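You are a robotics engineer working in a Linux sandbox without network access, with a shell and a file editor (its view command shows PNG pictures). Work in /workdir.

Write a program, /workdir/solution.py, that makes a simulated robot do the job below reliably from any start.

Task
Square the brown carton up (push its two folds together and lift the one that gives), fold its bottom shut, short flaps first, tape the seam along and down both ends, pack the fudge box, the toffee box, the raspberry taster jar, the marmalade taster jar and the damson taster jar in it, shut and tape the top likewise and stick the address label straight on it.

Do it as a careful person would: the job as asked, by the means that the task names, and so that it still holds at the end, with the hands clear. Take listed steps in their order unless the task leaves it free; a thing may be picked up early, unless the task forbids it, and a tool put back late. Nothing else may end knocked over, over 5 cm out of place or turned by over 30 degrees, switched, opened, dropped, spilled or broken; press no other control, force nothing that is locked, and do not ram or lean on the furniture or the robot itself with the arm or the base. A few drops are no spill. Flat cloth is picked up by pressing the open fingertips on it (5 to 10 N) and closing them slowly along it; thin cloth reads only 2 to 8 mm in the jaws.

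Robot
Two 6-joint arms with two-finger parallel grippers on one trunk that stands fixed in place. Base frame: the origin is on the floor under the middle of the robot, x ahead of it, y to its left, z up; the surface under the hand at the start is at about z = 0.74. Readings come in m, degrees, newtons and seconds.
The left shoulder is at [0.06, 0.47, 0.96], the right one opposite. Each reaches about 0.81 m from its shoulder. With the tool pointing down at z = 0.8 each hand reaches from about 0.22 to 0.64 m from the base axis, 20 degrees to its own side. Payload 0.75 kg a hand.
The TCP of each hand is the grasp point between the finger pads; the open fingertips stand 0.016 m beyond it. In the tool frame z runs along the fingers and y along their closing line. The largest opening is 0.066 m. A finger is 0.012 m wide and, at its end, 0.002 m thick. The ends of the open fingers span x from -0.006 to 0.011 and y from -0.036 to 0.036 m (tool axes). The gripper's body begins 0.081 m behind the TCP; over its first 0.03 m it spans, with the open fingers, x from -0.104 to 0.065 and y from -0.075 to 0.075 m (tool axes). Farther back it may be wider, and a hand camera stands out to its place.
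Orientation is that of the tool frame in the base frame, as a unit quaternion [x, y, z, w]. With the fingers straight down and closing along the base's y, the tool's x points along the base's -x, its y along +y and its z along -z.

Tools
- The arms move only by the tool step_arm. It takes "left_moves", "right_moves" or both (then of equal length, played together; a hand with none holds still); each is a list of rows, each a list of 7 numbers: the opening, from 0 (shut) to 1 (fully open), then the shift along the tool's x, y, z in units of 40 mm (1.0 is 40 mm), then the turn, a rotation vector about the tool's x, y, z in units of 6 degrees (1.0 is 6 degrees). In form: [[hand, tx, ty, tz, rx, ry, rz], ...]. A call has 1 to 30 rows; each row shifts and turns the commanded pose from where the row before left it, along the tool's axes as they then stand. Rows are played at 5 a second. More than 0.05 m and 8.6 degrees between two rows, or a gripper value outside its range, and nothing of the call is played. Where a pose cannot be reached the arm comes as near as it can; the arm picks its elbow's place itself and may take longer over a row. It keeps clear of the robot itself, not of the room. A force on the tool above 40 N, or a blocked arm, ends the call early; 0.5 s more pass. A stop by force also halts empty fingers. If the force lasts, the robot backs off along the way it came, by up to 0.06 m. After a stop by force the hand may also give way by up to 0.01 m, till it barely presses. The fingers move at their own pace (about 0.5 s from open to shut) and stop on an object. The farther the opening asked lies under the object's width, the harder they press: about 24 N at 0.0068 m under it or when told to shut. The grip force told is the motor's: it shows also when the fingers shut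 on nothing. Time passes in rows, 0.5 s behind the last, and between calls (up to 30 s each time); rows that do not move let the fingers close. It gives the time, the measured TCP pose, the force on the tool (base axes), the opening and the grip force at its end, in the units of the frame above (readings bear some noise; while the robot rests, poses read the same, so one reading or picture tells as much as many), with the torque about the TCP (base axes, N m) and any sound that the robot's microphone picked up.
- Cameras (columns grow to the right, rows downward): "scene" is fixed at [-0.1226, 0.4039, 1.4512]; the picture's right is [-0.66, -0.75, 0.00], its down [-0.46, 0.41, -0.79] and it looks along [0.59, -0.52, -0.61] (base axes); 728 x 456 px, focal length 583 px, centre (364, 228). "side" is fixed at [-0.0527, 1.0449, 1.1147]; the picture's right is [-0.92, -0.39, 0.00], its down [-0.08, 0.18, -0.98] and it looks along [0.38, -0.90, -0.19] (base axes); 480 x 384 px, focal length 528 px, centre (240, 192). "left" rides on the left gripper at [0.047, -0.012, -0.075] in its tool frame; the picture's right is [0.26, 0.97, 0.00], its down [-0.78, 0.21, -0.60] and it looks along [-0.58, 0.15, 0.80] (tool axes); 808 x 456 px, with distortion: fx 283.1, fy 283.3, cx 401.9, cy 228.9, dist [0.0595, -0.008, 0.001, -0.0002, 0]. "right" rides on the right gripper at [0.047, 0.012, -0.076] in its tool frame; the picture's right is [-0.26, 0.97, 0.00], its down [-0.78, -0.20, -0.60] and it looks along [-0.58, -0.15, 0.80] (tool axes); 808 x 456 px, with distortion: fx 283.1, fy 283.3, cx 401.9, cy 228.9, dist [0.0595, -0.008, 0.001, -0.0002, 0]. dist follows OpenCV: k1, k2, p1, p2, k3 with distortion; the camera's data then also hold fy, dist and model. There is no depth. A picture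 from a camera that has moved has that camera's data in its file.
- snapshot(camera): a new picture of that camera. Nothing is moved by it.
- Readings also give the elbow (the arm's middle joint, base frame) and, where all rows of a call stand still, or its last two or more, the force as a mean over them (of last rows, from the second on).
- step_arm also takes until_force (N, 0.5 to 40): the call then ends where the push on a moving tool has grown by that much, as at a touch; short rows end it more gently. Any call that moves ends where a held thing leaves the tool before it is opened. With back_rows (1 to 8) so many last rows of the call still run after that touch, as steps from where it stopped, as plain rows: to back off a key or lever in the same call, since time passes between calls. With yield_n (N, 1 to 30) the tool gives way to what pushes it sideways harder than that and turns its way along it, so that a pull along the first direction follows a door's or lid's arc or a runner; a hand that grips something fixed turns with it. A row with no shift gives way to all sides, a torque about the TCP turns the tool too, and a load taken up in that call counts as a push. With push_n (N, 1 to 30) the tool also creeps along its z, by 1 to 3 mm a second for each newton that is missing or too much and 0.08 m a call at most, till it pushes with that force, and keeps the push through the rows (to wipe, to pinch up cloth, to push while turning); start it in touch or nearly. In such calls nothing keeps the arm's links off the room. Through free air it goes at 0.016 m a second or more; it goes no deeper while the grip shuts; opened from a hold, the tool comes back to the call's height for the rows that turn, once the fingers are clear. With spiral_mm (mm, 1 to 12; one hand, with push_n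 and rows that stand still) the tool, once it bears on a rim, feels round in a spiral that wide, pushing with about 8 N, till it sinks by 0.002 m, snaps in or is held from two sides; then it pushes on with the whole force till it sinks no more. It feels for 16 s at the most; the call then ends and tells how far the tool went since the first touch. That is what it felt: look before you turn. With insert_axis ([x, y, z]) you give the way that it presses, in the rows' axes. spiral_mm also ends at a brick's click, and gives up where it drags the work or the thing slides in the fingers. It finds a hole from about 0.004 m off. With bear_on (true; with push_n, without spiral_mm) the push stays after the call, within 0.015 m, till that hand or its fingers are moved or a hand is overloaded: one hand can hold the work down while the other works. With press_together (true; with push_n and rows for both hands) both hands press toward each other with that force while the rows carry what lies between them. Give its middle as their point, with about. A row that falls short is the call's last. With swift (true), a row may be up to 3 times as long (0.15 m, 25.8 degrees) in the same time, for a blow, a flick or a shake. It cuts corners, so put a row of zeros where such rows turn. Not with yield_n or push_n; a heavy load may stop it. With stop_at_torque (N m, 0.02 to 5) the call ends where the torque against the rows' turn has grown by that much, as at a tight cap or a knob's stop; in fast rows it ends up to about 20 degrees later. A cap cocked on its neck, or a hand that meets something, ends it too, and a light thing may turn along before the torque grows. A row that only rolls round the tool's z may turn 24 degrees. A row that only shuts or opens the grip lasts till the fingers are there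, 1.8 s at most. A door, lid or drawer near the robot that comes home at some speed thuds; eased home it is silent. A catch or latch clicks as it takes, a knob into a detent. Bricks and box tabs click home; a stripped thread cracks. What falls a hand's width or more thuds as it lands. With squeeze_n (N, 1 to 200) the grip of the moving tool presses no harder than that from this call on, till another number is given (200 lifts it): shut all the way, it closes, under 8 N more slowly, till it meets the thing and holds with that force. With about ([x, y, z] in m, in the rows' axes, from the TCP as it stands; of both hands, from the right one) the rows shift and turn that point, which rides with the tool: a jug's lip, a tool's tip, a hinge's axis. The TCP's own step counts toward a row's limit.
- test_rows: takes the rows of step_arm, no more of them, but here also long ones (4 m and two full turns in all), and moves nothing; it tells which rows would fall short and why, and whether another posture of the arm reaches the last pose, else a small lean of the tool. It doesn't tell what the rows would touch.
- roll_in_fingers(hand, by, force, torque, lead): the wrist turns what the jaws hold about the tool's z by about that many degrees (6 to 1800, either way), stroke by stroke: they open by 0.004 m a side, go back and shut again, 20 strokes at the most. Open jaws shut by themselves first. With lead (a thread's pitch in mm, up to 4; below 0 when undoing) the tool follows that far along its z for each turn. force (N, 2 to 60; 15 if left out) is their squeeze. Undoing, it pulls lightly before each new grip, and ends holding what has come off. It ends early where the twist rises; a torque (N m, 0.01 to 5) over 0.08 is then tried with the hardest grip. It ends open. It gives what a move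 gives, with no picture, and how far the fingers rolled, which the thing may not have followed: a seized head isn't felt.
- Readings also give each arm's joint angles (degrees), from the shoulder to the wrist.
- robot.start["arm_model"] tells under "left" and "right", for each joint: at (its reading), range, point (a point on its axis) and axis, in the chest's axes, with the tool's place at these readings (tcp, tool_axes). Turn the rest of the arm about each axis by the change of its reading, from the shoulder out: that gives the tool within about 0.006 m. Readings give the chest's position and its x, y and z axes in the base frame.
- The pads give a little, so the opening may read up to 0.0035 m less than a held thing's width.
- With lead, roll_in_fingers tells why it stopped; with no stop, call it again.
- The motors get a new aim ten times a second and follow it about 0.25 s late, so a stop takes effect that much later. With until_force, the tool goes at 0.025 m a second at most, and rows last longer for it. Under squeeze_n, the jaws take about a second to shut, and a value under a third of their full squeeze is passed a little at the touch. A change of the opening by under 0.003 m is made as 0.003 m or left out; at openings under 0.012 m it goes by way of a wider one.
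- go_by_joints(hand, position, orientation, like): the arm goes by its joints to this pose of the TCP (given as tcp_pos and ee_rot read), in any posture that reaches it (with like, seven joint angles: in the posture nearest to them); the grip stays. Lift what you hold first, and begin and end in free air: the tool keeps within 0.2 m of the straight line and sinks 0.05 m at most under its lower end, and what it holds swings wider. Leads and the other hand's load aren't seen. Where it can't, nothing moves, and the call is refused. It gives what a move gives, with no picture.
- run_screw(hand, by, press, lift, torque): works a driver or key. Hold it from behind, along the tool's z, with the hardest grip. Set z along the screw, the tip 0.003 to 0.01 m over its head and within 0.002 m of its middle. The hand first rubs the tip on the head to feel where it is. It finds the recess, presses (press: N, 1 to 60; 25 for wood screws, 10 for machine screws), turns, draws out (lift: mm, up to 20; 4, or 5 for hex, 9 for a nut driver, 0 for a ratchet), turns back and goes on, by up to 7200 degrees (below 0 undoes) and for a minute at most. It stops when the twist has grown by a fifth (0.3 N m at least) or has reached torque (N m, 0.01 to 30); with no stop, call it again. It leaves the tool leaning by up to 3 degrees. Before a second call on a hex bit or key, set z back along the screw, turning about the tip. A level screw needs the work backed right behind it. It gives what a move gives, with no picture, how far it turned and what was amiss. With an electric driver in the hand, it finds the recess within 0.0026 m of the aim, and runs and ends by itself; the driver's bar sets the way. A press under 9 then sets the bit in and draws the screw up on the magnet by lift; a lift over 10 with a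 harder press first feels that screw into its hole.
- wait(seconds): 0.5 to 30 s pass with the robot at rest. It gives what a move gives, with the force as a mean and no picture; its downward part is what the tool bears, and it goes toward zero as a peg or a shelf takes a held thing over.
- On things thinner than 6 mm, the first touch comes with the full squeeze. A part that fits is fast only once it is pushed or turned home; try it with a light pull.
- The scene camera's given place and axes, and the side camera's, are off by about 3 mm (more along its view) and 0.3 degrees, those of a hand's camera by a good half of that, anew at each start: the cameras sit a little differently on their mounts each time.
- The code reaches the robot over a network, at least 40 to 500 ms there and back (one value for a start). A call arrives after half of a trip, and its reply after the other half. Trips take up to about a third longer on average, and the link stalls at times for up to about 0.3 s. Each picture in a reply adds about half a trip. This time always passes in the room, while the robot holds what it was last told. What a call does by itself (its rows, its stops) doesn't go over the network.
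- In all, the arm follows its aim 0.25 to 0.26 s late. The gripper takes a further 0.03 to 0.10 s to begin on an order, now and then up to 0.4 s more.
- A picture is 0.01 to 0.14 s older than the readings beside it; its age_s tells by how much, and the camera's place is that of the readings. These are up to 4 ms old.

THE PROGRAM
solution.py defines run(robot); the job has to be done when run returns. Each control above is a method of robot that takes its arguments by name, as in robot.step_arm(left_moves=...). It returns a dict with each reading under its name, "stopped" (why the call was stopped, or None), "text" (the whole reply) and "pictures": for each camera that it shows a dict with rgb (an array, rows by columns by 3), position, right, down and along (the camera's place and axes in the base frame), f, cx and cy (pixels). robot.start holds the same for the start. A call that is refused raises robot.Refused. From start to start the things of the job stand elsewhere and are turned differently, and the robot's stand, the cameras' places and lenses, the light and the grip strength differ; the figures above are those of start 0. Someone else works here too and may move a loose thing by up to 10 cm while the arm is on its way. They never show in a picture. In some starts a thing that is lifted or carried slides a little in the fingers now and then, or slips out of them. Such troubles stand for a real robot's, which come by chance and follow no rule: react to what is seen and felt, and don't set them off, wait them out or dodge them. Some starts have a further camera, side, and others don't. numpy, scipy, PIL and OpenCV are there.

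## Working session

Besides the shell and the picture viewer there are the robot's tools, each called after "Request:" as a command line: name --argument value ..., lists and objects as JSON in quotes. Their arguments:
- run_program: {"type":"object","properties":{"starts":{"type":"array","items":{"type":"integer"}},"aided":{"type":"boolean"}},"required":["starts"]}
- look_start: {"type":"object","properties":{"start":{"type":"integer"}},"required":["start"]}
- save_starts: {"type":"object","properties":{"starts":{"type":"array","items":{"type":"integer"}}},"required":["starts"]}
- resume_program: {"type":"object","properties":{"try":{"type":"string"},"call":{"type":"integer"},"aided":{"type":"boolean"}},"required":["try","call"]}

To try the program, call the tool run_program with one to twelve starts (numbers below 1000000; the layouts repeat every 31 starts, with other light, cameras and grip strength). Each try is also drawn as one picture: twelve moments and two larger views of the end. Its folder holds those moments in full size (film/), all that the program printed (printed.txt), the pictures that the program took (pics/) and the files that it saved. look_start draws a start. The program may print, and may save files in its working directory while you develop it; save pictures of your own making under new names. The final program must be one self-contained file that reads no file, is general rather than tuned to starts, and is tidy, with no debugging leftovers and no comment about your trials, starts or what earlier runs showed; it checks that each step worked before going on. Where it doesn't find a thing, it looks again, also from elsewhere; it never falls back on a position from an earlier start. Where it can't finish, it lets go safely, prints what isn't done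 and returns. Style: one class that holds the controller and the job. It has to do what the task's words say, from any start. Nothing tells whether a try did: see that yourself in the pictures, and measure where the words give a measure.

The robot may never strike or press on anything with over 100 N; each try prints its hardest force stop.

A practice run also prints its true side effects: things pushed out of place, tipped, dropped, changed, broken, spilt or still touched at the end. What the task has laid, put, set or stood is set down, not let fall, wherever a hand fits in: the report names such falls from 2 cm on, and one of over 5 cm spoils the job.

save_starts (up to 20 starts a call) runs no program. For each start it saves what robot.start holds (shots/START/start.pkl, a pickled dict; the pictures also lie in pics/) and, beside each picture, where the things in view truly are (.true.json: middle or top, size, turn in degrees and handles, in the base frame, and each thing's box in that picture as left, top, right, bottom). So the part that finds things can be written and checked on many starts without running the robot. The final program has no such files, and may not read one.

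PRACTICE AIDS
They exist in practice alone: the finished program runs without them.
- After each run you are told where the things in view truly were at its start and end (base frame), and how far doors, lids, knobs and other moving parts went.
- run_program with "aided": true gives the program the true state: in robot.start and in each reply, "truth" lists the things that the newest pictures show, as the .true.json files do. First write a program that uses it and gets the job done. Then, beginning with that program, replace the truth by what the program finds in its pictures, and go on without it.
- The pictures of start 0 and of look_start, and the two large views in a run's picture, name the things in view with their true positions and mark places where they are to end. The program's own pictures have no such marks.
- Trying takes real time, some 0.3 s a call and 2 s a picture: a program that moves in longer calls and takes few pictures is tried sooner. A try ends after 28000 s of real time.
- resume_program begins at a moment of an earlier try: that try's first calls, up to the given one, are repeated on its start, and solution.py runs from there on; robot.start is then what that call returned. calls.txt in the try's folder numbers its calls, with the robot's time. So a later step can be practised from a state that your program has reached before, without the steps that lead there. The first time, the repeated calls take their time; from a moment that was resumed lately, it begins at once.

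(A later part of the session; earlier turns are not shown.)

```bash
cd /workdir; cat src/d_goods.py src/k_main.py; cat /tmp/c.py
```

```text
    # ---------------------------------------------------------------- picking things up and setting them down

    @staticmethod
    def upright_aim(point, heading, tilt, grip):
        """Fingertips at a point with the jaws level; the tool leans toward its camera by the tilt."""
        R = turn(Z, heading) @ frame(-Z, x=-X) @ turn(Y, -tilt)
        return Aim(point - R @ [0.003, 0, TIP], R, grip)

    @staticmethod
    def finger_aim(hand, point, least=0, push=(0, 0, 0), grip=0.0, aside=0):
        """Fingertips at a point, the tool leaning toward its shoulder by the least tilt, or as the reach needs.

        Leant any further, the pads would not touch."""
        out = turn(Z, aside) @ unit((point - shoulder(hand)) * [1, 1, 0])
        frames = [frame(out * sin(tilt) - Z * cos(tilt), x=-out - Z) for tilt in range(least, 43, 3)]
        aims = [Aim(point - R @ [0.008, 0, TIP], R, grip, push) for R in frames]
        return max(aims, key=lambda a: min(leeway(inverse(hand, a.p, a.R)), 12) - a.R[2, 2])

    @staticmethod
    def above(hand, aim, up):
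        """Higher up, and leant toward the hand's shoulder as far as the reach needs."""
        axis = np.cross(Z, aim.p - shoulder(hand))
        aims = (shifted(aim, Z * up, R=turn(axis, -tilt) @ aim.R) for tilt in range(0, 40, 2))
        return next((a for a in aims if leeway(inverse(hand, a.p, a.R)) >= 4), shifted(aim, Z * up))

    @staticmethod
    def hover(aim):
        """Drawn back from an aim so that the hand's camera sees the place between the open fingers."""
        return shifted(aim, Z * 0.03 - aim.R[:, 2] * 0.045, grip=1.0)

    def ease(self, hand, aims, blocks, margin=0.002):
        """How comfortably a hand takes the aims among the blocks, up to 1; below zero it cannot."""
        qs = [inverse(hand, aim.p, aim.R) for aim in aims]
        slack = min(map(leeway, qs))
        if slack < 2:
            return -1.0
        return min(slack / 15, 1.0, *((self.clearance(hand, q, aim.grip, blocks) - margin) / 0.012 for q, aim in zip(qs, aims)))

    def grip_point(self, name, place):
        return np.r_[place, TABLE + self.underlay(name, place) + GOODS[name].size[2] - HOLD]

    def grasp(self, hand, name, place, yaw, tilts, blocks=None):
        """The easiest way for a hand to hold a thing that stands there."""
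        good, now, options = GOODS[name], self.aim[hand].R, []
        for tilt, heading in itertools.product(tilts, range(-180, 180, 15) if good is JAR else (yaw, yaw + 180)):
            aim = self.upright_aim(self.grip_point(name, place), heading, tilt, 1.0)
            ease = self.ease(hand, [aim, shifted(aim, Z * 0.035), shifted(aim, Z * 0.07), self.hover(aim)], blocks or self.obstacles('table', name))
            options.append(Grasp(ease - 0.02 * np.linalg.norm(log(now.T @ aim.R)) - abs(tilt) / 400, hand, aim, heading, tilt))
        return max(options, key=lambda option: option.ease)

    def slot(self, name):
        return GOODS[name].slots[sum(GOODS[other] is GOODS[name] for other in self.packed)]

    def packing_grasp(self, name, place, yaw):
        """The easiest grasp with which a thing can go from there into the open carton."""
        blocks = self.obstacles('table', name)
        if self.keep_out:
            blocks += [moved(block, PACKING, 0, 0.008) for block in carton_model(UPRIGHT, FLARED).blocks]
        return max((self.grasp(h, name, place, yaw, [self.slot(name).tilt], blocks) for h in HANDS), key=lambda grasp: grasp.ease)

    @staticmethod
    def gap_at(name, places, yaw, blocks):
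        """How far a thing at each of the places would be from the nearest block."""
        good = GOODS[name]
        ends = np.outer(np.linspace(-0.5, 0.5, 3), turn(Z, yaw)[:, 0]) * (good.size[0] - good.size[1])
        points = np.c_[places, np.full(len(places), TABLE + 0.005)][:, None] + ends
        return gap(points.reshape(-1, 3), blocks).reshape(-1, 3).min(1) - good.size[1] * (0.5 if good is JAR else 0.62)

    def in_the_way(self, name):
        place, yaw = self.places[name]
        return bool(self.keep_out) and self.gap_at(name, place[None], yaw, self.keep_out)[0] < -0.004

    def spots(self, name, hand, yaw, margin):
        """Places for a thing near the hand, on bare table or on the flat carton, the handiest first."""
        spots = GRID[::2, ::2][self.room[::2, ::2] > GOODS[name].size[0] / 2 + 0.02][:, :2]
        reach = np.linalg.norm(spots - shoulder(hand)[:2], axis=1)
        good = (self.gap_at(name, spots, yaw, self.blocks['carton']) > margin) | self.on_flat(spots, 0.06)
        good &= (self.gap_at(name, spots, yaw, self.obstacles('table', 'carton', name)) > margin) & (reach < 0.72) & (reach > 0.24)
        cost = np.linalg.norm(spots - self.places[name][0], axis=1) + np.maximum(reach - 0.45, 0) * 1.5
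        return spots[good][np.argsort(cost[good])]

    def worth(self, name, place, yaw):
        """4 where a thing can wait to be packed, 3 where the left hand, which has more room, can take it,
        2 where the right hand can, and 1 where that can at least touch it."""
        off = not self.keep_out or self.gap_at(name, place[None], yaw, self.keep_out)[0] > 0.008
        if off and self.packing_grasp(name, place, yaw).ease > 0.45:
            return 4
        near = np.linalg.norm(place - shoulder('right')[:2]) < 0.68
        return next((worth for worth, h in zip((3, 2), HANDS) if self.grasp(h, name, place, yaw, TILTS).ease > 0.35), int(near))

    def close_in(self, name, hand, tilt):
        """Looks at a thing from above, then from just over it; gives the aim for taking it, unless it has been moved."""
        grasp = self.grasp(hand, name, *self.places[name], [tilt])
        self.check(grasp.ease > 0, f'the {name} cannot be taken where it is')
        aim = grasp.aim
        for near in (False, True):
            self.travel(**{hand: self.hover(aim)})
            if near:
                self.move(0.1, **{hand: shifted(aim, Z * 0.03)})
                self.settle(hand, within=0.003)
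            if self.locate(name, hand, from_here=True) > (0.008 if near else 0.015):
                return None
            place, yaw = self.places[name]
            askew = 0 if GOODS[name] is JAR else (yaw - grasp.heading + 90) % 180 - 90
            aim = self.upright_aim(self.grip_point(name, place), grasp.heading + askew, tilt, 1.0)
        return aim

    def pick(self, name, hand, tilt):
        aim = next(filter(None, (self.close_in(name, hand, tilt) for _ in range(4))), None)
        self.check(aim, f'the {name} does not stay where it is')
        if np.linalg.norm(self.aim[hand].p - aim.p) > 0.05:
            self.travel(**{hand: self.hover(aim)})
        self.move(0.06, **{hand: shifted(aim, Z * 0.022)})
        self.move(0.06, **{hand: aim})
        self.settle(hand, within=0.002)
        self.follow({hand: [aim._replace(grip=0.0)] * 6}, squeeze_n=GOODS[name].squeeze)
        self.check_hold(hand, name)
        thing = self.blocks[name][0]
        self.load[hand] = (shell(*np.outer(thing.half, [-1, 1])) @ thing.R.T + thing.centre - aim.p) @ aim.R
        self.held[hand], self.taken_from[hand] = name, aim._replace(grip=0.0)
        self.move(0.1, **{hand: shifted(self.aim[hand], Z * 0.07)})
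        self.check_hold(hand, name)
        self.mark('picked')

    def check_hold(self, hand, name):
        self.check(abs(self.width(hand) - GOODS[name].size[1]) < 0.006, f'the {name} is not in the fingers')

    def put(self, hand, aim, approach):
        """Sets down what the hand holds, by way of the aims given, and goes back the same way."""
        self.travel(**{hand: approach[0]})
        self.settle(hand, within=0.003)
        self.check_hold(hand, self.held[hand])
        self.move(0.08, **{hand: [*approach[1:], shifted(aim, Z * 0.012)]})
        self.settle(hand, within=0.002)
        self.move(0.04, hold=1, **{hand: aim})
        self.check_hold(hand, self.held[hand])
        self.mark('set')
        opening = min(1.0, self.width(hand) / SPAN + 0.17)
        self.let_go(hand, opening)
        self.move(0.1, **{hand: [a._replace(grip=opening) for a in (shifted(aim, -aim.R[:, 2] * 0.02), *approach[::-1])]})

    def let_go(self, hand, opening):
        self.grip(hand, opening, squeeze_n=200)
        self.held[hand], self.load[hand], self.contact[hand] = None, np.empty((0, 3)), Z * TIP

    def carry(self, name, worth):
        """Takes a thing to a spot of that worth; tells whether there was a way to."""
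        for hand in HANDS:
            ease, _, _, _, tilt = self.grasp(hand, name, *self.places[name], TILTS)
            for yaw in (0, 45, 90, -45)[:(ease > 0.1) * (1 if GOODS[name] is JAR else 4)]:
                spots = self.spots(name, hand, yaw, 0.03 if worth == 4 else 0.015)
                if worth == 4 and self.keep_out:
                    spots = spots[self.gap_at(name, spots, yaw, self.keep_out) > 0.008]
                for spot in spots[:40 if worth == 4 else None]:
                    down = self.grasp(hand, name, spot, yaw, [tilt])
                    if down.ease > 0.4 and self.worth(name, spot, yaw) >= worth:
                        self.pick(name, hand, tilt)
                        self.put(hand, down.aim._replace(grip=0.0), [shifted(down.aim, Z * 0.07, grip=0.0)])
                        self.record(name, spot, yaw)
                        return True
        return False

    def drag_aims(self, name, hand, goal):
        """The easiest way for a fingertip on a box to take it to the goal: its ease and its aims.

        It presses near the trailing side, or the box would tip."""
        (start, yaw), (length, width, height) = self.places[name], GOODS[name].size
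        axes = turn(Z, yaw)[:2, :2]
        (along, across), steps = unit(goal - start) @ axes, np.linspace(0, 1, 2 + int(np.linalg.norm(goal - start) / 0.03))
        touches = [start + axes @ [end * np.sign(along) * (length / 2 - 0.017), across * (0.01 - width / 2)] for end in (0, 1)]
        ways = [[self.finger_aim(hand, np.r_[touch + (goal - start) * t, TABLE + height], tilt, aside=aside) for t in steps]
                for touch in touches for tilt, aside in ((0, 0), (24, 0), (39, 0), (39, 20), (39, -20))]
        return max(((min(0.6, self.ease(hand, [self.hover(aims[0]), *aims], self.obstacles('table', name), 0.01)), aims) for aims in ways),
                   key=lambda option: option[0])

    def drag(self, name, worth):
        """Draws a box to a spot of that worth under a fingertip; tells whether there was a way to."""
        (place, yaw), blocks = self.places[name], self.obstacles('table', name)
        if GOODS[name] is JAR or self.on_flat(place):
            return False
        options = [(np.linalg.norm(spot - place), h, spot) for h in HANDS for spot in self.spots(name, h, yaw, 0.008)]
        for far, hand, spot in sorted(options, key=lambda option: option[0]):
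            gaps = self.gap_at(name, np.linspace(place, spot, 12), yaw, blocks)
            if (0.015 < far < 0.25 and gaps[2:].min() > min(-0.002, gaps[0])
                    and self.worth(name, spot, yaw) >= worth and self.drag_aims(name, hand, spot)[0] > 0):
                break
        else:
            return False
        self.travel(**{hand: self.hover(self.drag_aims(name, hand, spot)[1][0])})
        if self.locate(name, hand, from_here=True) < 0.01:
            aims, pull = self.drag_aims(name, hand, spot)[1], np.r_[unit(spot - place) * 3.5, -5]
            self.travel(**{hand: shifted(aims[0], Z * 0.03)})
            self.settle(hand, within=0.003)
            self.move(0.05, **{hand: [aims[0], aims[0]._replace(push=-Z * 5)]})
            self.debug('DBG drag', np.round(self.behind(hand) * 1000))
            self.check(self.behind(hand)[2] < 0.008, f'the fingertip has missed the {name}')
            self.move(0.05, **{hand: [*(aim._replace(push=pull) for aim in aims), aims[-1]]})
            self.debug('DBG drag', np.round(self.behind(hand) * 1000))
            self.move(**{hand: [shifted(aims[-1], Z * 0.02), self.hover(aims[-1])]})
            self.record(name, spot, yaw)
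            self.locate(name, hand, from_here=True)
        return True

    def arrange(self, amiss):
        """Moves things until none is amiss, or none of those that are can be moved."""
        for _ in range(16):
            names = sorted(filter(amiss, self.unpacked()), key=lambda name: self.places[name][0][0] - self.places[name][0][1])
            now = {name: min(3, self.worth(name, *self.places[name])) for name in names}
            try:
                if not any(shift(name, worth) for worth in (4, 3, 2, 1) for shift in (self.carry, self.drag) for name in names if worth > now[name]):
                    return
            except Mishap as mishap:
                self.recover(mishap)

    def unpacked(self):
        return [name for name in GOODS if name not in self.packed]

    def hard_to_pack(self, name):
        return self.in_the_way(name) or self.packing_grasp(name, *self.places[name]).ease < 0.25

    # ---------------------------------------------------------------- the job

    def recover(self, mishap):
        """Backs the hands off, puts back what they carry and looks for what they have lost."""
        print(f'Mishap: {mishap}.')
        lost = []
        if self.labelled:
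            self.held['left'] = None
        for hand, name in self.held.items():
            width = GOODS[name].size[1] if name in GOODS else 0.024 if name == 'tape gun' else None
            if width and abs(self.width(hand) - width) > 0.006:
                lost.append(name)
                place = self.pose(hand)[0] if name in GOODS else self.point(hand, gun_in_hand(self.seat)[1])
                self.record(name, place, self.places[name][1])
                self.held[hand] = None
            if not self.held[hand]:
                self.let_go(hand, min(1.0, self.aim[hand].grip + 0.3))
            if self.held[hand] != 'flaps':
                self.back_off(hand)
        for hand, name in self.held.items():
            if name in GOODS:
                self.put(hand, self.taken_from[hand], [shifted(self.taken_from[hand], Z * 0.07)])
        for name in lost:
            self.locate(name, *self.free_hands())
            if name in GOODS and self.in_carton(self.places[name][0]):
                self.count_packed(name)

    def back_off(self, hand):
        aim = self.aim[hand]._replace(push=(0, 0, 0))
        away = self.gun_axes[:, 0] if self.held[hand] == 'tape gun' else Z
        back = shifted(aim, -aim.R @ away * 0.015)
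        way = [back, self.above(hand, back, 0.05)][:1 + (aim.p[2] < 0.97)]
        self.move(0.08, **{hand: [aim, *itertools.takewhile(lambda a: leeway(inverse(hand, a.p, a.R)) > -2, way)]})

    def attempt(self, step, tries=3):
        last = None
        for _ in range(tries):
            try:
                if last:
                    self.recover(last)
                return step()
            except Mishap as mishap:
                last = mishap
        raise last

    def prepare(self):
        self.choose_workplace()
        self.slide_flat()
        self.keep_out = [self.workplace]
        self.arrange(self.hard_to_pack)
        if any(map(self.hard_to_pack, GOODS)):
            self.keep_out.append(slab((0, 1), (-1, 0), (TABLE, 1)))     # the right hand's side is too crowded
            self.arrange(self.hard_to_pack)

    def square_up(self):
        if not self.opened:
            self.slide_flat()
            self.open_flat()

    def turn_upright(self):
        if self.rim[2] == UPRIGHT:
            return
        self.locate_carton()
        if abs(self.yaw) > 8 or abs(self.rim[1] - self.turning[1]) > 0.02:
            self.square_on()
            self.locate_carton()
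            self.check(abs(self.yaw) < 8, 'the carton does not face the hands')
        self.turn_over()

    def pack(self):
        while self.unpacked():
            self.attempt(self.pack_next, 5)

    def withdraw(self):
        self.travel(**{h: self.rest_aim(h) for h in HANDS})

    def give_up(self, mishap):
        """Sets down what the hands hold and takes them clear, as far as they will go."""
        self.held['left'] = None if self.held['left'] == 'flaps' else self.held['left']
        for step in (lambda: self.recover(mishap), lambda: self.held['right'] and self.return_gun(), self.withdraw):
                step()

    def steps(self):
        return [('finding the things', self.study), ('making room', self.prepare), ('squaring the carton up', self.square_up),
                ('standing it on end', self.stand_up), ('shutting and taping its bottom', self.seal),
                ('turning it upright', self.turn_upright), ('opening its top', self.flare), ('packing', self.pack),
                ('shutting and taping its top', self.seal), ('sticking the label on', self.stick_label),
                ('taking the hands clear', self.withdraw)]

    def work(self):
        steps = self.steps()
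        for number, (_, step) in enumerate(steps):
            try:
                self.attempt(step)
            except Exception as mishap:
                self.give_up(mishap)
                print('Not done:', ', '.join(task for task, _ in steps[number:]) + '.')
                return
        print('The carton is packed, taped and labelled.')


def run(robot):
    Job(robot).work()
exec(open('/workdir/src/a_head.py').read())
np.set_printoptions(suppress=True,precision=2,linewidth=200)
def finger(hand,point,tilts):
    out=unit((point-shoulder(hand))*[1,1,0]); fr=[frame(out*sin(t)-Z*cos(t),x=-out-Z*(t>0)) for t in tilts]
    A=[Aim(point-R@[0.008,0,TIP],R) for R in fr]
    return max(A,key=lambda a:min(leeway(inverse(hand,a.p,a.R)),12)-a.R[2,2])
def cc(hand,a,d):
    q=inverse(hand,a.p,a.R); p,R,pts,ax=linkage(hand,q); J=np.cross(ax,p+R@(Z*TIP)-pts); C=J.T@(J/STIFFNESS[:,None])
    return (C[2]@d)/C[2,2],leeway(q)
for n,(p,y),g in [('107a',((.469,-.172),-1),(.37,-.075)),('107c',((.411,-.109),-20),(.37,-.075)),('120',((.313,-.192),-16),(.37,-.075)),('109a',((.327,-.05),7),(.37,.045)),('100',((.396,-.168),-22),(.37,-.075)),('118',((.404,-.182),-10),(.37,-.075)),('93',((.42,-.144),0),(.37,-.075)),('97b',((.371,-.105),0),(.37,-.075))]:
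    o=n
    for h,s in zip(HANDS,(.13,-.13)):
        a=np.r_[p,TABLE+.008]+turn(Z,y)@Y*s; b=np.r_[g,TABLE+.008]+Y*s; d=unit(b-a)
        o+=f" | {h[0]} c {cc(h,finger(h,a,range(0,43,3)),d)[0]:.2f} {cc(h,finger(h,b,range(0,43,3)),d)[0]:.2f}"
        if h=='right':
            for t in (-12,-21,-30): o+=f"  t{t}: {np.array(cc(h,finger(h,a,[t]),d))} {np.array(cc(h,finger(h,b,[t]),d))}"
    print(o)
```

```bash
cd /workdir; cat src/h_turn.py src/a_world.py; cat dev/devtail.py
```

```text
    # ---------------------------------------------------------------- turning the carton

    def square_on(self):
        """Turns the standing carton until its short walls face the hands, and pushes it to where it is turned over."""
        wall, steep = self.rim - Z * 0.06, (56, 50)
        self.travel(**self.clamp_aims(wall + Z * 0.03, self.yaw, 0, steep, 0.04))
        self.move(0.08, **self.clamp_aims(wall, self.yaw, 0, steep, 0.012))
        self.sweep(0.08, [self.clamp_aims(wall, yaw, 0, steep, force=3) for yaw in (self.yaw, *np.linspace(self.yaw, 0, 6))], hold=1)
        wall[:2] = self.turning + [0.01, 0]
        self.move(0.08, hold=1, **self.clamp_aims(wall, 0, 0, steep, force=3))
        self.sweep(0.08, [self.clamp_aims(wall, 0, 0, steep), self.clamp_aims(wall + Z * 0.02, 0, 0, steep, 0.04)])
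        self.record_carton(wall + [-0.02, 0, 0.06], 0)      # it slips a little between the fingers
        self.mark('square on')

    def turn_over(self):
        """Clamps the taped carton by its short walls, rolls it in the air and sets it down for packing."""
        wall, yaw, high = self.rim - Z * 0.068, self.yaw, 0.905
        aloft, down = np.r_[PACKING + (self.turning - PACKING) / 2, high], np.r_[PACKING, TABLE + 0.071]
        self.travel(**self.clamp_aims(wall + Z * 0.02, yaw, 180, (-8, -8), 0.04))
        self.move(0.08, **self.clamp_aims(wall, yaw, 180, (-8, -8), 0.012))
        self.settle(*HANDS)
        self.sweep(0.04, [self.clamp_aims(wall, yaw, 180, (-8, -8), force=force) for force in (0, 11)], hold=1)
        self.check_clamp()
        self.mark('clamped')
        self.sweep(0.08, [self.clamp_aims(wall + Z * 0.03, yaw, 180, (-4, -4), force=11), self.clamp_aims(aloft, 0, 180, force=11)])
        self.mark('aloft')
        self.sweep(0.08, [self.clamp_aims(aloft, 0, pitch, force=11) for pitch in (135, 90, 45, 0)])
        self.record_carton(np.r_[PACKING, UPRIGHT], 0, **UNFOLDED)
        self.keep_out = []
        self.mark('rolled')
        self.move(0.08, **self.clamp_aims(down + Z * 0.015, 0, 0, (6, 6), force=11))
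        self.settle(*HANDS)
        self.move(0.03, hold=1, **self.clamp_aims(down, 0, 0, (8, 8), force=11))
        self.mark('down')
        self.sweep(0.05, [self.clamp_aims(down, 0, 0, (8, 8)), self.clamp_aims(down + Z * 0.02, 0, 0, (15, 15), 0.035)])
        self.mark('upright')

    def astride(self, angles, inner, force=0.0):
        """A hand astride each long flap; the pad of its inner finger bends it out, or that of the outer one in."""
        aims = {}
        for h, flap, angle in zip(HANDS, LONG, angles):
            R, out = self.tool(0, SIDE[h] * 33, -SIDE[h] * 90), turn(Z, self.yaw) @ FLAPS[flap][0]
            on_edge = angle > 0 if inner else angle < 0
            point, normal = self.on_flap(flap, angle, FLAP if on_edge else 0.06, SIDE[h] * 0.018)
            point = point - normal * BOARD * inner + R[:, 2] * (FLAP - 0.06) * on_edge
            side = np.sign(R[:, 1] @ out) * (-1 if inner else 1)
            aims[h] = Aim(point - R @ [0.003, side * 0.6 * SPAN / 2, TIP], R, 0.6, normal * force * (1 if inner else -1))
        return aims

    def long_angles(self):
        return np.array([self.flaps[flap] for flap in LONG])

    def bend_flaps(self, goal, rest):
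        """Bends both long flaps out (below zero) or in to the goal, from which they spring back to the rest."""
        now, out, sense = self.long_angles(), goal < 0, np.sign(goal)
        before = self.astride(now - sense * 13, out) if out else self.astride(now, out)
        before = {h: shifted(a, (a.p - self.rim) * [0.1, 0.1, 0] * (not out)) for h, a in before.items()}
        self.travel(**{h: shifted(aim, Z * 0.05) for h, aim in before.items()})
        self.move(0.08, **before)
        self.settle(*HANDS, within=0.003)
        self.mark('astride')
        steps = np.linspace(now, (goal, goal), 7)
        self.sweep(0.05, [self.astride(now, out), *[self.astride(angles, out, 4.5) for angles in steps[1:]]], hold=3)
        self.mark('bent flaps')
        self.sweep(0.08, [self.astride([goal - sense * 12] * 2, out), self.astride([rest - sense * 13] * 2, out)])
        self.move(**{h: shifted(self.aim[h], Z * 0.05) for h in HANDS})
        self.record_carton(self.rim, self.yaw, **dict.fromkeys(LONG, rest))
        self.locate_carton(*LONG)

    def flare(self):
        """Folds both long flaps out of the hands' way."""
        self.locate_carton(*LONG)
        if self.long_angles().max() > -35:
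            self.bend_flaps(-85, FLARED['far'])
        self.check(self.long_angles().max() <= -35, 'the flaps do not stay open')

    def raise_flaps(self):
        """Brings both long flaps upright."""
        if self.long_angles().max() > 15:
            self.bend_flaps(-24, 0)
        if self.long_angles().min() < -15:
            self.bend_flaps(22, 0)
        self.check(np.abs(self.long_angles()).max() <= 15, 'the flaps do not stand upright')

    def long_flaps(self, grip):
        return {h: self.pinch_aim(flap, 0, 0.055, SIDE[h] * 0.018, self.tool(0, SIDE[h] * 33, -SIDE[h] * 90), grip)
                for h, flap in zip(HANDS, LONG)}

    def shift_carton(self):
        """Brings the carton to where the gun reaches its seam."""
        for tolerance in (1, 1, 1.5, 2):
            if np.linalg.norm(self.rim[:2] - TAPING) < 0.01 * tolerance and abs(self.yaw - TAPING_YAW) < 2 * tolerance:
                return
            self.draw_carton()
            self.locate_carton()
        raise Mishap('the carton does not come to its place')

    def draw_carton(self):
        """Draws it by its long flaps."""
        self.travel(**{h: shifted(aim, Z * 0.05) for h, aim in self.long_flaps(0.8).items()})
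        self.settle(*HANDS, within=0.003)
        self.move(0.08, **self.long_flaps(0.8))
        start, first, poses = self.rim, self.yaw, []
        self.settle(*HANDS)
        self.move(hold=3, **self.long_flaps(0.0))
        self.mark('gripped')
        self.check(min(map(self.width, HANDS)) > 0.0012, 'a flap is not in the fingers')
        for t in np.linspace(0, 1, 7):
            self.rim, self.yaw = start + np.r_[TAPING - start[:2], 0] * t, first + (TAPING_YAW - first) * t
            poses.append(self.long_flaps(0.0))
        self.sweep(0.08, [{h: shifted(a, Z * 0.003) for h, a in pose.items()} for pose in poses] + poses[-1:])
        self.settle(*HANDS)
        self.move(hold=2, **self.long_flaps(0.6))
        self.move(**{h: shifted(self.aim[h], Z * 0.05) for h in HANDS})
        self.record_carton(self.rim, self.yaw)
        self.mark('shifted')


def slab(x, y, z):
    """An upright block with the given extents."""
    low, high = np.array([x, y, z], float).T
    return Block((low + high) / 2, np.eye(3), (high - low) / 2)


def moved(block, place, yaw, margin=0.0):
    R = turn(Z, yaw)
    return Block(np.r_[place[:2], 0] + R @ block.centre, R @ block.R, block.half + margin)


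def raised(model, by):
    return model._replace(blocks=[block._replace(centre=block.centre + Z * by) for block in model.blocks],
                          rings=[(x, y, z + by, radius) for x, y, z, radius in model.rings], spots=np.add(model.spots, Z * by))


def jar_model(colour):
    top, radius = TABLE + JAR.size[2], JAR.size[0] / 2
    return Model((), [(0, 0, top, radius)], [(0.013 * cos(a), 0.013 * sin(a), top) for a in range(0, 360, 60)], colour, 0.17)


def box_model(size, colour):
    x, y, top = size[0] / 2, size[1] / 2, TABLE + size[2]
    spots = [(a * (x - 0.008), b * (y - 0.006), top) for a in np.linspace(-1, 1, 5) for b in (-1, 1)]
    return Model([slab((-x, x), (-y, y), (TABLE, top))], (), spots, colour, 0.15)


def gun_model():
    """Its handle, the roll with its hub, and the roller."""
    x, y, top = 0.0323, 0.0088, TABLE + 0.0537
    spots = [(a, -0.0165, TABLE + 0.0425) for a in np.linspace(-0.14, -0.04, 6)]
    spots += [(x + 0.026 * cos(a), y + 0.026 * sin(a), top) for a in range(0, 360, 60)]
    rings = [(x, y, top, 0.0536), (x, y, top, 0.0362), (0.1366, -0.0522, top + 0.001, 0.0105)]
    return Model([slab((-0.156, -0.0275), (-0.0268, -0.0062), (TABLE + 0.036, TABLE + 0.0425))], rings, spots, RED, 0.14)


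def gun_in_hand(seat):
    """The gun's axes and origin in the tool frame.

    Its seat is how far it has twisted about the edge of the fingertips and drooped further, in degrees, and slid, in mm."""
    twist, tilt = turn(X, seat[0]), GUN_TILT + GUN_DROOP + seat[1]
    R = frame([sin(tilt), 0, -cos(tilt)], x=X).T
    return twist @ R, Z * TIP / 2 - twist @ (R @ (HANDLE + seat[2:] / 1000) + Z * TIP / 2)


def label_model(height):
    x, y = np.array(LABEL) / 2
    spots = [(a, b, height) for a in np.linspace(-0.045, 0.045, 5) for b in (-0.033, 0.033)]
    return Model([slab((-x, x), (-y, y), (height - 0.0005, height))], (), spots, WHITE, 0.3)


def flat_model():
    """The flat carton's upper walls, a short and a long one. The dark slots between their flaps show best, and count thrice."""
    half, reach, top = (LENGTH + WIDTH) / 2, DEPTH / 2 + FLAP, TABLE + 0.012
    fold = half - WIDTH
    walls = [slab((0.004 - reach, reach - 0.004), (fold, half), (TABLE, top - 0.003)), slab((-reach, reach), (-half, fold), (TABLE, top))]
    slots = [slab(sorted((s * DEPTH / 2, s * (reach - 0.004))), (fold - 0.001, fold + 0.003), (top - 0.0001, top)) for s in (-1, 1)]
    spots = [(x, y, top) for x in np.linspace(-0.11, 0.11, 4) for y in np.linspace(-0.16, 0.16, 5)]
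    return Model(walls + slots * 3, (), spots, BROWN, 0.16)


def tube_model(opened):
    """The carton lying on a long wall, with its short walls raised by so many degrees; its place is that of the upper wall."""
    up, reach = np.array([0, -cos(opened), sin(opened)]), DEPTH / 2 + FLAP
    foot = np.array([0, WIDTH * cos(opened), TABLE + BOARD / 2])
    walls = [Block(foot + up * k * (WIDTH + BOARD), np.eye(3), np.array([reach, LENGTH / 2, BOARD / 2])) for k in (0, 1)]
    walls += [Block(foot + up * (WIDTH + BOARD) / 2 + Y * s * (LENGTH + BOARD) / 2, np.column_stack([X, up, np.cross(X, up)]),
                    np.array([reach - 0.004, WIDTH / 2, BOARD / 2])) for s in (-1, 1)]
    return Model(walls)


def carton_model(rim, flaps):
    """The standing carton: four walls, then its upper flaps, each folded in by its angle."""
    walls, leaves = [], []
    for name, (out, half, sunk) in FLAPS.items():
        side, width = np.cross(Z, out), (LENGTH + WIDTH) / 2 - half
        walls.append(Block(out * (half + BOARD / 2) + Z * (rim - sunk + TABLE) / 2, np.column_stack([out, side, Z]),
                           np.array([BOARD / 2, width + BOARD / 2, (rim - sunk - TABLE) / 2])))
        R = turn(-side, flaps[name]) @ walls[-1].R
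        leaves.append(Block(out * (half + BOARD / 2) + Z * (rim - sunk) + R[:, 2] * FLAP / 2, R, np.array([BOARD / 2, width - 0.002, FLAP / 2])))
    return Model(walls + leaves)


def taped_model(rim, flaps):
    return carton_model(rim, flaps)._replace(spots=[(0, y, rim + 0.003) for y in np.linspace(-0.09, 0.09, 10)], colour=AMBER)


RED, WHITE = Colour(4, 12, (0.35, 2), 0.2), Colour(0, 180, (-1, 0.22), 0.55)
BROWN, AMBER = Colour(34, 12, (0.2, 0.72), 0.3), Colour(34, 12, (0.66, 2), 0.2)
MODELS = {'fudge box': box_model(GOODS['fudge box'].size, Colour(214, 16, (0.24, 2), 0.15)),
          'toffee box': box_model(GOODS['toffee box'].size, Colour(135, 30, (0.24, 2), 0.15)),
          'raspberry taster jar': jar_model(RED),
          'marmalade taster jar': jar_model(Colour(27, 9, (0.55, 2), 0.4)),
          'damson taster jar': jar_model(Colour(290, 30, (0.2, 2), 0.15)),
          'tape gun': gun_model(), 'label': label_model(FEEDER), 'carton': flat_model()}

# The room that each thing takes up, and how far it may be turned at the start.
BULK = {name: [slab(*np.outer(good.size[:2], [-0.5, 0.5]), (TABLE, TABLE + good.size[2]))] for name, good in GOODS.items()}
BULK['tape gun'] = [slab((-0.153, -0.02), (-0.03, -0.004), (TABLE, TABLE + 0.044)),
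                    slab((0.06, 0.153), (-0.063, -0.015), (TABLE, TABLE + 0.058)),
                    *(moved(slab((-0.053, 0.053), (-0.022, 0.022), (TABLE, TABLE + 0.056)), (0.034, 0.0085), yaw) for yaw in range(0, 180, 45))]
BULK['label'] = [slab((-0.057, 0.0), (-0.038, 0.038), (FEEDER - 0.003, FEEDER)), slab((-0.03, 0.095), (-0.057, 0.057), (TABLE, FEEDER))]
BULK['carton'] = [slab((-0.127, 0.127), (-0.18, 0.18), (TABLE, TABLE + 0.005))]
TURNS = {name: 0 if GOODS.get(name) is JAR else 90 if name in GOODS else 45 for name in MODELS}
UNFOLDED, FLARED = dict.fromkeys(FLAPS, 0), {'left': 0, 'right': 0, 'far': -50, 'near': -50}
UPRIGHT, UPSIDE_DOWN = TABLE + DEPTH + 0.002, TABLE + DEPTH + FLAP      # the height of the carton's rim

TUBE_GRIP = TABLE + 0.092       # the height at which it is clamped while it lies on a wall

# The part of the table that is searched, as points a centimetre apart.
GRID = np.stack(np.meshgrid(np.arange(0.19, 0.85, 0.01), np.arange(-0.7, 0.7, 0.01), TABLE, indexing='ij'), -1)[:, :, 0]

# ------------------------------------------------------------------ dev harness
import pickle, os, sys, time, traceback
sys.path.insert(0,'/workdir/dev')
np.set_printoptions(suppress=True,precision=4,linewidth=200)
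TN={'tape gun':'red tape gun','label':'address label','carton':'brown carton'}
def rigid(t,X_):
    if X_ is None: return t
    a,d=X_; R=turn(Z,a); t=dict(t)
    for k in('centre','top'):
        if k in t: t[k]=(R@t[k]+d).tolist()
    if t.get('handles'): t['handles']=[(R@h+d).tolist() for h in t['handles']]
    if 'yaw' in t: t['yaw']=t['yaw']+a
    return t
def mm(v): return str(np.round(np.asarray(v)*1000).astype(int).tolist()).replace(' ','')
class Count:
    def __init__(s,robot): s.sounds=''; s.r=robot; s.n=0; s.start=robot.start; s.Refused=robot.Refused; s.truth={t['name']:t for t in robot.start.get('truth',[])}; s.fresh={}
    def __getattr__(s,name):
        f=getattr(s.r,name)
        def g(**kw):
            s.n+=1; r=f(**kw)
            if name=='snapshot': T={t['name']:rigid(t,s.job.frame) for t in r.get('truth',[])}; s.truth.update(T); s.fresh.update(T)
            elif name=='step_arm':
                s.fresh={}; s.sounds+=r['text'].partition('heard:')[2].partition('\n')[0].replace(' ','')+'.'
                ex=[l for l in r['text'].split('\n') if l and not l.startswith(('time','left_','right_','chest','left joints','right joints','heard: rip','heard: snap','stops so far'))]
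                if ex: s.job.log('   !',' '.join(ex)[:200])
            return r
        return g
class Dev(Job):
    cams={}; keep=(); shift=np.zeros(2); cheat=False; stage=0; stop=None; frame=None
    def __init__(s,robot,ck=None):
        s.mock=type(robot).__name__=='Mock'
        if ck: robot.start=dict(robot.start,**{k:v for k,v in pickle.load(open(f'/workdir/runs/{ck.split("/")[0]}/first.pkl','rb')).items()}) if not s.mock else robot.start
        if not s.mock: pickle.dump({k:robot.start[k] for k in ('pictures','arm_model')},open('first.pkl','wb'))
        super().__init__(Count(robot)); s.robot.job=s; s.tag=''
        if ck:
            d=pickle.load(open(f'/workdir/runs/{ck}.ck','rb')); s.robot.n=d.pop('calls'); s.robot.truth=d.pop('truth')
            for k,v in d.items(): setattr(s,k,s.thaw(v))
            if s.mock: robot.set(s.command,s.aim); s.reading=robot.read()
        if s.mock: robot.job=s
    def log(s,*a):
        t=f"{s.robot.n} {s.reading['time']:.0f}s "+' '.join(map(str,a))
        if s.mock: print(t)
        else: open('log.txt','a').write(t+'\n')
    def debug(s,*a):
        if not(s.mock and a[0] in('rips','tape')): s.log(*a)
    def freeze(s,v):
        if isinstance(v,tuple) and hasattr(v,'_fields'): return ('@',type(v).__name__,[s.freeze(x) for x in v])
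        if isinstance(v,dict): return {k:s.freeze(x) for k,x in v.items()}
        if isinstance(v,list): return [s.freeze(x) for x in v]
        return v
    def thaw(s,v):
        if isinstance(v,tuple) and len(v)==3 and isinstance(v[0],str) and v[0]=='@': return globals()[v[1]](*[s.thaw(x) for x in v[2]])
        if isinstance(v,dict): return {k:s.thaw(x) for k,x in v.items()}
        if isinstance(v,list): return [s.thaw(x) for x in v]
        return v
    def save(s,name):
        if s.mock: return
        d={k:s.freeze(v) for k,v in s.__dict__.items() if k not in('robot','mock','cams','keep','cheat','stop','last','report','budget','tries')}; d['calls']=s.robot.n; d['truth']=s.robot.truth
        pickle.dump(d,open(name+'.ck','wb')); s.log('CK',name)
    def keep_views(s,file,views,**more):
        if not s.mock: pickle.dump(dict(views=[tuple(v) for v in views],truth=dict(s.robot.fresh or s.robot.truth),shift=s.shift,**more),open(file+".views",'wb'))
    def snap(s,*cams):
        for c in cams: s.robot.snapshot(camera=c)
    def mark(s,tag):
        s.tag=tag; o=tag
        if s.mock: return
        for h in HANDS: o+=f" {h[0]}{mm(s.point(h,s.contact[h]))} b{mm(s.behind(h))}"+(f" w{s.width(h)*1000:.1f}" if 0.002<s.width(h)<0.064 else '')
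        s.snap(*s.cams.get(tag,s.cams.get('*',())))
        T=s.robot.fresh; o+=' |'
        for n,t in sorted(T.items()):
            if 'now' in t and 'carton' in n and abs(t['now'])>0.9 and 'back wall' not in n: o+=f" {'w' if 'wall' in n else ''.join(w[0] for w in n.split()[2:4])}={t['now']:.0f}"
        c=T.get('brown carton')
        if c: o+=f" c{mm(c['centre'])} y{c['yaw']:.0f} t{c['tilt']}"
        s.log(o,s.robot.sounds.strip('.').upper() if s.robot.sounds.strip('.') else ''); s.robot.sounds=''
        if tag in s.keep: s.save(f"{s.stage}_{tag.replace(' ','_')}")
        if tag==s.stop: raise Stop('stop')
    report=False
    def note(s,place):
        if s.report and not s.mock: s.gun_report(f'{place[0]*1000:.0f},{place[1]*1000:.0f}')
    def gun_true(s,cam='scene'):
        s.snap(cam); t=s.robot.fresh.get('red tape gun'); p,R=s.pose('right'); G0=R@s.gun_axes
        if s.mock or not t: return s.point('right',s.contact['right']),G0
        c=np.array(t['centre']); hv=np.array(t['handles'][0])-c
        def res(w):
            G=G0@exp(w); return np.r_[(G@[-0.0937,-0.0165,0]-hv)/0.0005,((math.degrees(math.atan2(G[1,0],G[0,0]))-t['yaw']+180)%360-180)/0.4*math.hypot(G[0,0],G[1,0]),(math.degrees(math.acos(G[2,2]))-t['tilt'])/0.4,w*3]
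        G=G0@exp(least_squares(res,np.zeros(3)).x); return c+G@ROLLER+np.r_[s.shift,0],G
    def force(s,h,at):
        q=s.joints(h); _,_,pts,ax=linkage(h,q+s.offset[h]); Jv=np.cross(ax,at-pts); tau=(s.command[h]-q-s.trim[h])*STIFFNESS; w=1/(PLAY*STIFFNESS+0.03)
        return np.linalg.lstsq(Jv*w[:,None],tau*w,rcond=None)[0]
    def gun_report(s,tag,cam='scene'):
        snd=s.robot.sounds.upper().replace('.',''); s.robot.sounds=''; r,G=s.gun_true(cam); Q=turn(Z,s.yaw); A=Q.T@G; m=s.point('right',s.contact['right'])
        s.log(f"{tag} roller{mm(Q.T@(r-s.rim))} model{mm(Q.T@(m-r))} lean {math.degrees(math.atan2(A[1,0],-A[2,0])):.0f} axis{np.round(np.degrees(A[1:,2])).astype(int)} F{np.round(Q.T@s.force('right',r)).astype(int)} w{s.width('right')*1000:.1f}{snd}")
    # ---- perception against the truth
    def true_pose(s,name,kind,T):
        t=T.get(TN.get(name,name))
        if kind=='standing':
            t=T.get('brown carton inside')
            return t and (np.array(t['top'][:2])+s.shift,t['yaw']%180-90)
        if not t: return None
        c,y=np.array(t['centre'][:2])+s.shift,t['yaw']
        if name in('label','carton'): y=y%180-90
        if name=='address label': y=y-90
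        if kind=='flat': c=c-turn(Z,y)[:2,1]*0.075
        if kind=='tube': c=c-turn(Z,y)[:2,1]*0.15*cos(T.get('brown carton left wall',{}).get('now',83))
        return c,y
    def study(s):
        if not s.mock:
            super().study(); T=s.robot.truth
            if T:
                N=[n for n in (*GOODS,'label','tape gun') if s.true_pose(n,'',T)]; A=np.array([s.true_pose(n,'',T)[0] for n in N]); B=np.array([s.places[n][0] for n in N])
                r=least_squares(lambda x:(A@turn(Z,x[0])[:2,:2].T+x[1:]-B).ravel(),np.zeros(3),loss='soft_l1',f_scale=0.002); s.frame=(r.x[0],np.r_[r.x[1:],0]); s.log('frame',round(r.x[0],1),mm(r.x[1:]),mm(r.fun)); s.robot.truth={n:rigid(t,s.frame) for n,t in T.items()}
            return
        L=pickle.load(open('/workdir/dev/layouts.pkl','rb'))[s.robot.r.i]
        for n,(c,y) in L.items(): s.record(n.replace('flat ',''),c,y)
        s.record_leaflet((max(0.675,max(L[n][0][0] for n in GOODS)+0.055),-0.25),0,0.44)
        G=GRID; s.room=np.minimum(np.minimum(G[...,0]-max(0.2,L['flat carton'][0][0]-0.2),G[...,1]+0.5),np.hypot(G[...,0]-0.6,G[...,1]-max(0.31,L['label'][0][1]+0.24))-0.11); s.record_clutter((0.6,max(0.31,L['label'][0][1]+0.24)),0.08)
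        s.travel(**{h:Aim(*forward(h,np.radians(SURVEY[-1])),1.0) for h in HANDS})
    def record_clutter(s,p,r):
        super().record_clutter(p,r); s.mock or s.log('clutter',mm(p),round(r,3),s.robot.truth.get('teal t-shirt',{}).get('centre'))
    def calibrate(s,views):
        views=super().calibrate(views); s.keep_views('survey',views,mount=s.mount); s.log('calibrated',*[np.degrees(s.offset[h]).round(1) for h in HANDS]); return views
    def pictures(s,*cameras):
        if s.mock: s.follow({h:[s.aim[h]] for h in HANDS if h in cameras}); return []
        s.last=super().pictures(*cameras); return s.last
    def find(s,name,models,target,yaw,turns,hands,from_here=False):
        model=models and models[0]
        if s.mock:
            if not from_here: a=s.view_aims(hands,target,0,0.3 if name in GOODS else 0.34); len(a)==len(hands) or s.log('WARN view',name); s.travel(**a)
            return Fit(np.array(target[:2]),s.places[name][1] if name in GOODS else yaw,1,1,1,model),[]
        K=lambda model:'' if name!='carton' else 'flat' if model.colour==BROWN else 'tube' if len(model.blocks)==4 else 'standing'; kind=K(model)
        try: found,views=super().find(name,models,target,yaw,turns,hands,from_here); model=found.model; kind=K(model)
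        except Mishap:
            s.keep_views(f'find{s.robot.n:04}',s.last,name=name,kind=kind,model=s.freeze(model),guess=(target,yaw,turns),flaps=s.flaps); s.log('WARN not found',name); raise
        s.keep_views(f'find{s.robot.n:04}',views,name=name,kind=kind,model=s.freeze(model),guess=(target,yaw,turns),flaps=s.flaps)
        tr=s.true_pose(name,kind,s.robot.fresh); o=f"find {name[:9]} {kind} moved{mm(found.place-target[:2])} q{np.round(found[2:5],2)}"
        if tr:
            e,ey=found.place-tr[0],(found.yaw-tr[1]+90)%180-90 if turns else 0; o+=f" err{mm(e)} {ey:.1f}"
            if kind!='flat' and (np.linalg.norm(e)>0.008 or abs(ey)>4):
                o='WARN '+o
                if s.cheat and kind!='tube': found=found._replace(place=tr[0],yaw=tr[1])
        s.log(o); return found,views
    def locate_carton(s,*flaps):
        if s.mock: return s.find('carton',None,s.rim-Z*0.02,s.yaw,0,s.free_hands())
        views=super().locate_carton(*flaps)
        if flaps: s.log('  flaps',s.flaps,mm(s.rim),round(s.yaw,1),{''.join(w[0] for w in n.split()[2:4]):round(t['now']) for n,t in s.robot.fresh.items() if 'flap' in n})
        return views
    def locate_flat(s):
        if s.mock: return 0
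        r=super().locate_flat(); tr=s.true_pose('carton','flat',s.robot.fresh); s.log('  flat',mm(s.places['carton'][0]),tr and 'err'+mm(s.places['carton'][0]-tr[0])); return r
    def taped_share(s):
        if s.mock: s.locate_carton(); return 1
        r=super().taped_share(); s.log('DBG tape',round(r,2)); return r
    def stands(s):
        if s.mock: s.find('carton',None,np.r_[s.places['tube'][0],TABLE+0.1],0,0,HANDS); return s.rim is not None
        r=super().stands(); s.log('  stands',r,s.opened,s.robot.fresh.get('brown carton left wall',{}).get('now')); return r
    def see_gun(s):
        return s.mock or super().see_gun()
    def dab(s,*a):
        super().dab(*a)
        if s.mock: s.rips=99
    def check(s,condition,complaint):
        if s.mock and 'in the fingers' in complaint: return
        if not condition and not s.mock: s.log('  check:',complaint,*[mm(s.behind(h))+f'w{s.width(h)*1000:.0f}' for h in HANDS])
        super().check(condition,complaint)
    def pose(s,h): return s.aim[h][:2] if s.mock and hasattr(s,'aim') else super().pose(h)
    def carry(s,name,w):
        a=s.places[name][0]; r=super().carry(name,w)
        if r: s.log('carried',name[:3],w,mm(a/10),mm(s.places[name][0]/10))
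        return r
    def drag(s,name,w):
        a=s.places[name][0]; r=super().drag(name,w)
        if r: s.log('dragged',name[:3],w,mm(a/10),mm(s.places[name][0]/10))
        return r
    def recover(s,mishap):
        s.log('WARN recover',s.tag,mishap); s.snap('scene')
        if s.mock: raise Stop(mishap)
        s.budget-=1
        if s.budget<0: raise Stop('too many mishaps')
        super().recover(mishap)
    def pack_next(s):
        super().pack_next()
        if not s.mock:
            s.snap('scene'); s.log('  goods',*[f"{n[:3]}{mm(turn(Z,s.yaw).T@(np.array(t['centre'])+np.r_[s.shift,0]-s.rim))}y{t['yaw']:.0f}t{t['tilt']}" for n,t in s.robot.fresh.items() if n in s.packed])
    def go(s,last=None):
        try:
            S=s.steps()
            while s.stage<len(S) and s.stage!=last:
                f=S[s.stage][1]; s.log('== stage',s.stage,f.__name__); s.attempt(f,s.tries); s.stage+=1; s.save(f'{s.stage}')
            print('done',s.stage)
        except (Exception,Stop) as e:
            s.log('WARN failed',s.stage,s.tag,traceback.format_exc() if not isinstance(e,(Mishap,Stop)) else f"{e} @ {[f.name for f in traceback.extract_tb(e.__traceback__)][-4:]}"); print('failed',s.stage,s.tag,repr(e)); s.snap('scene','left','right')
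    tries=3; budget=7
class Stop(BaseException): pass
```

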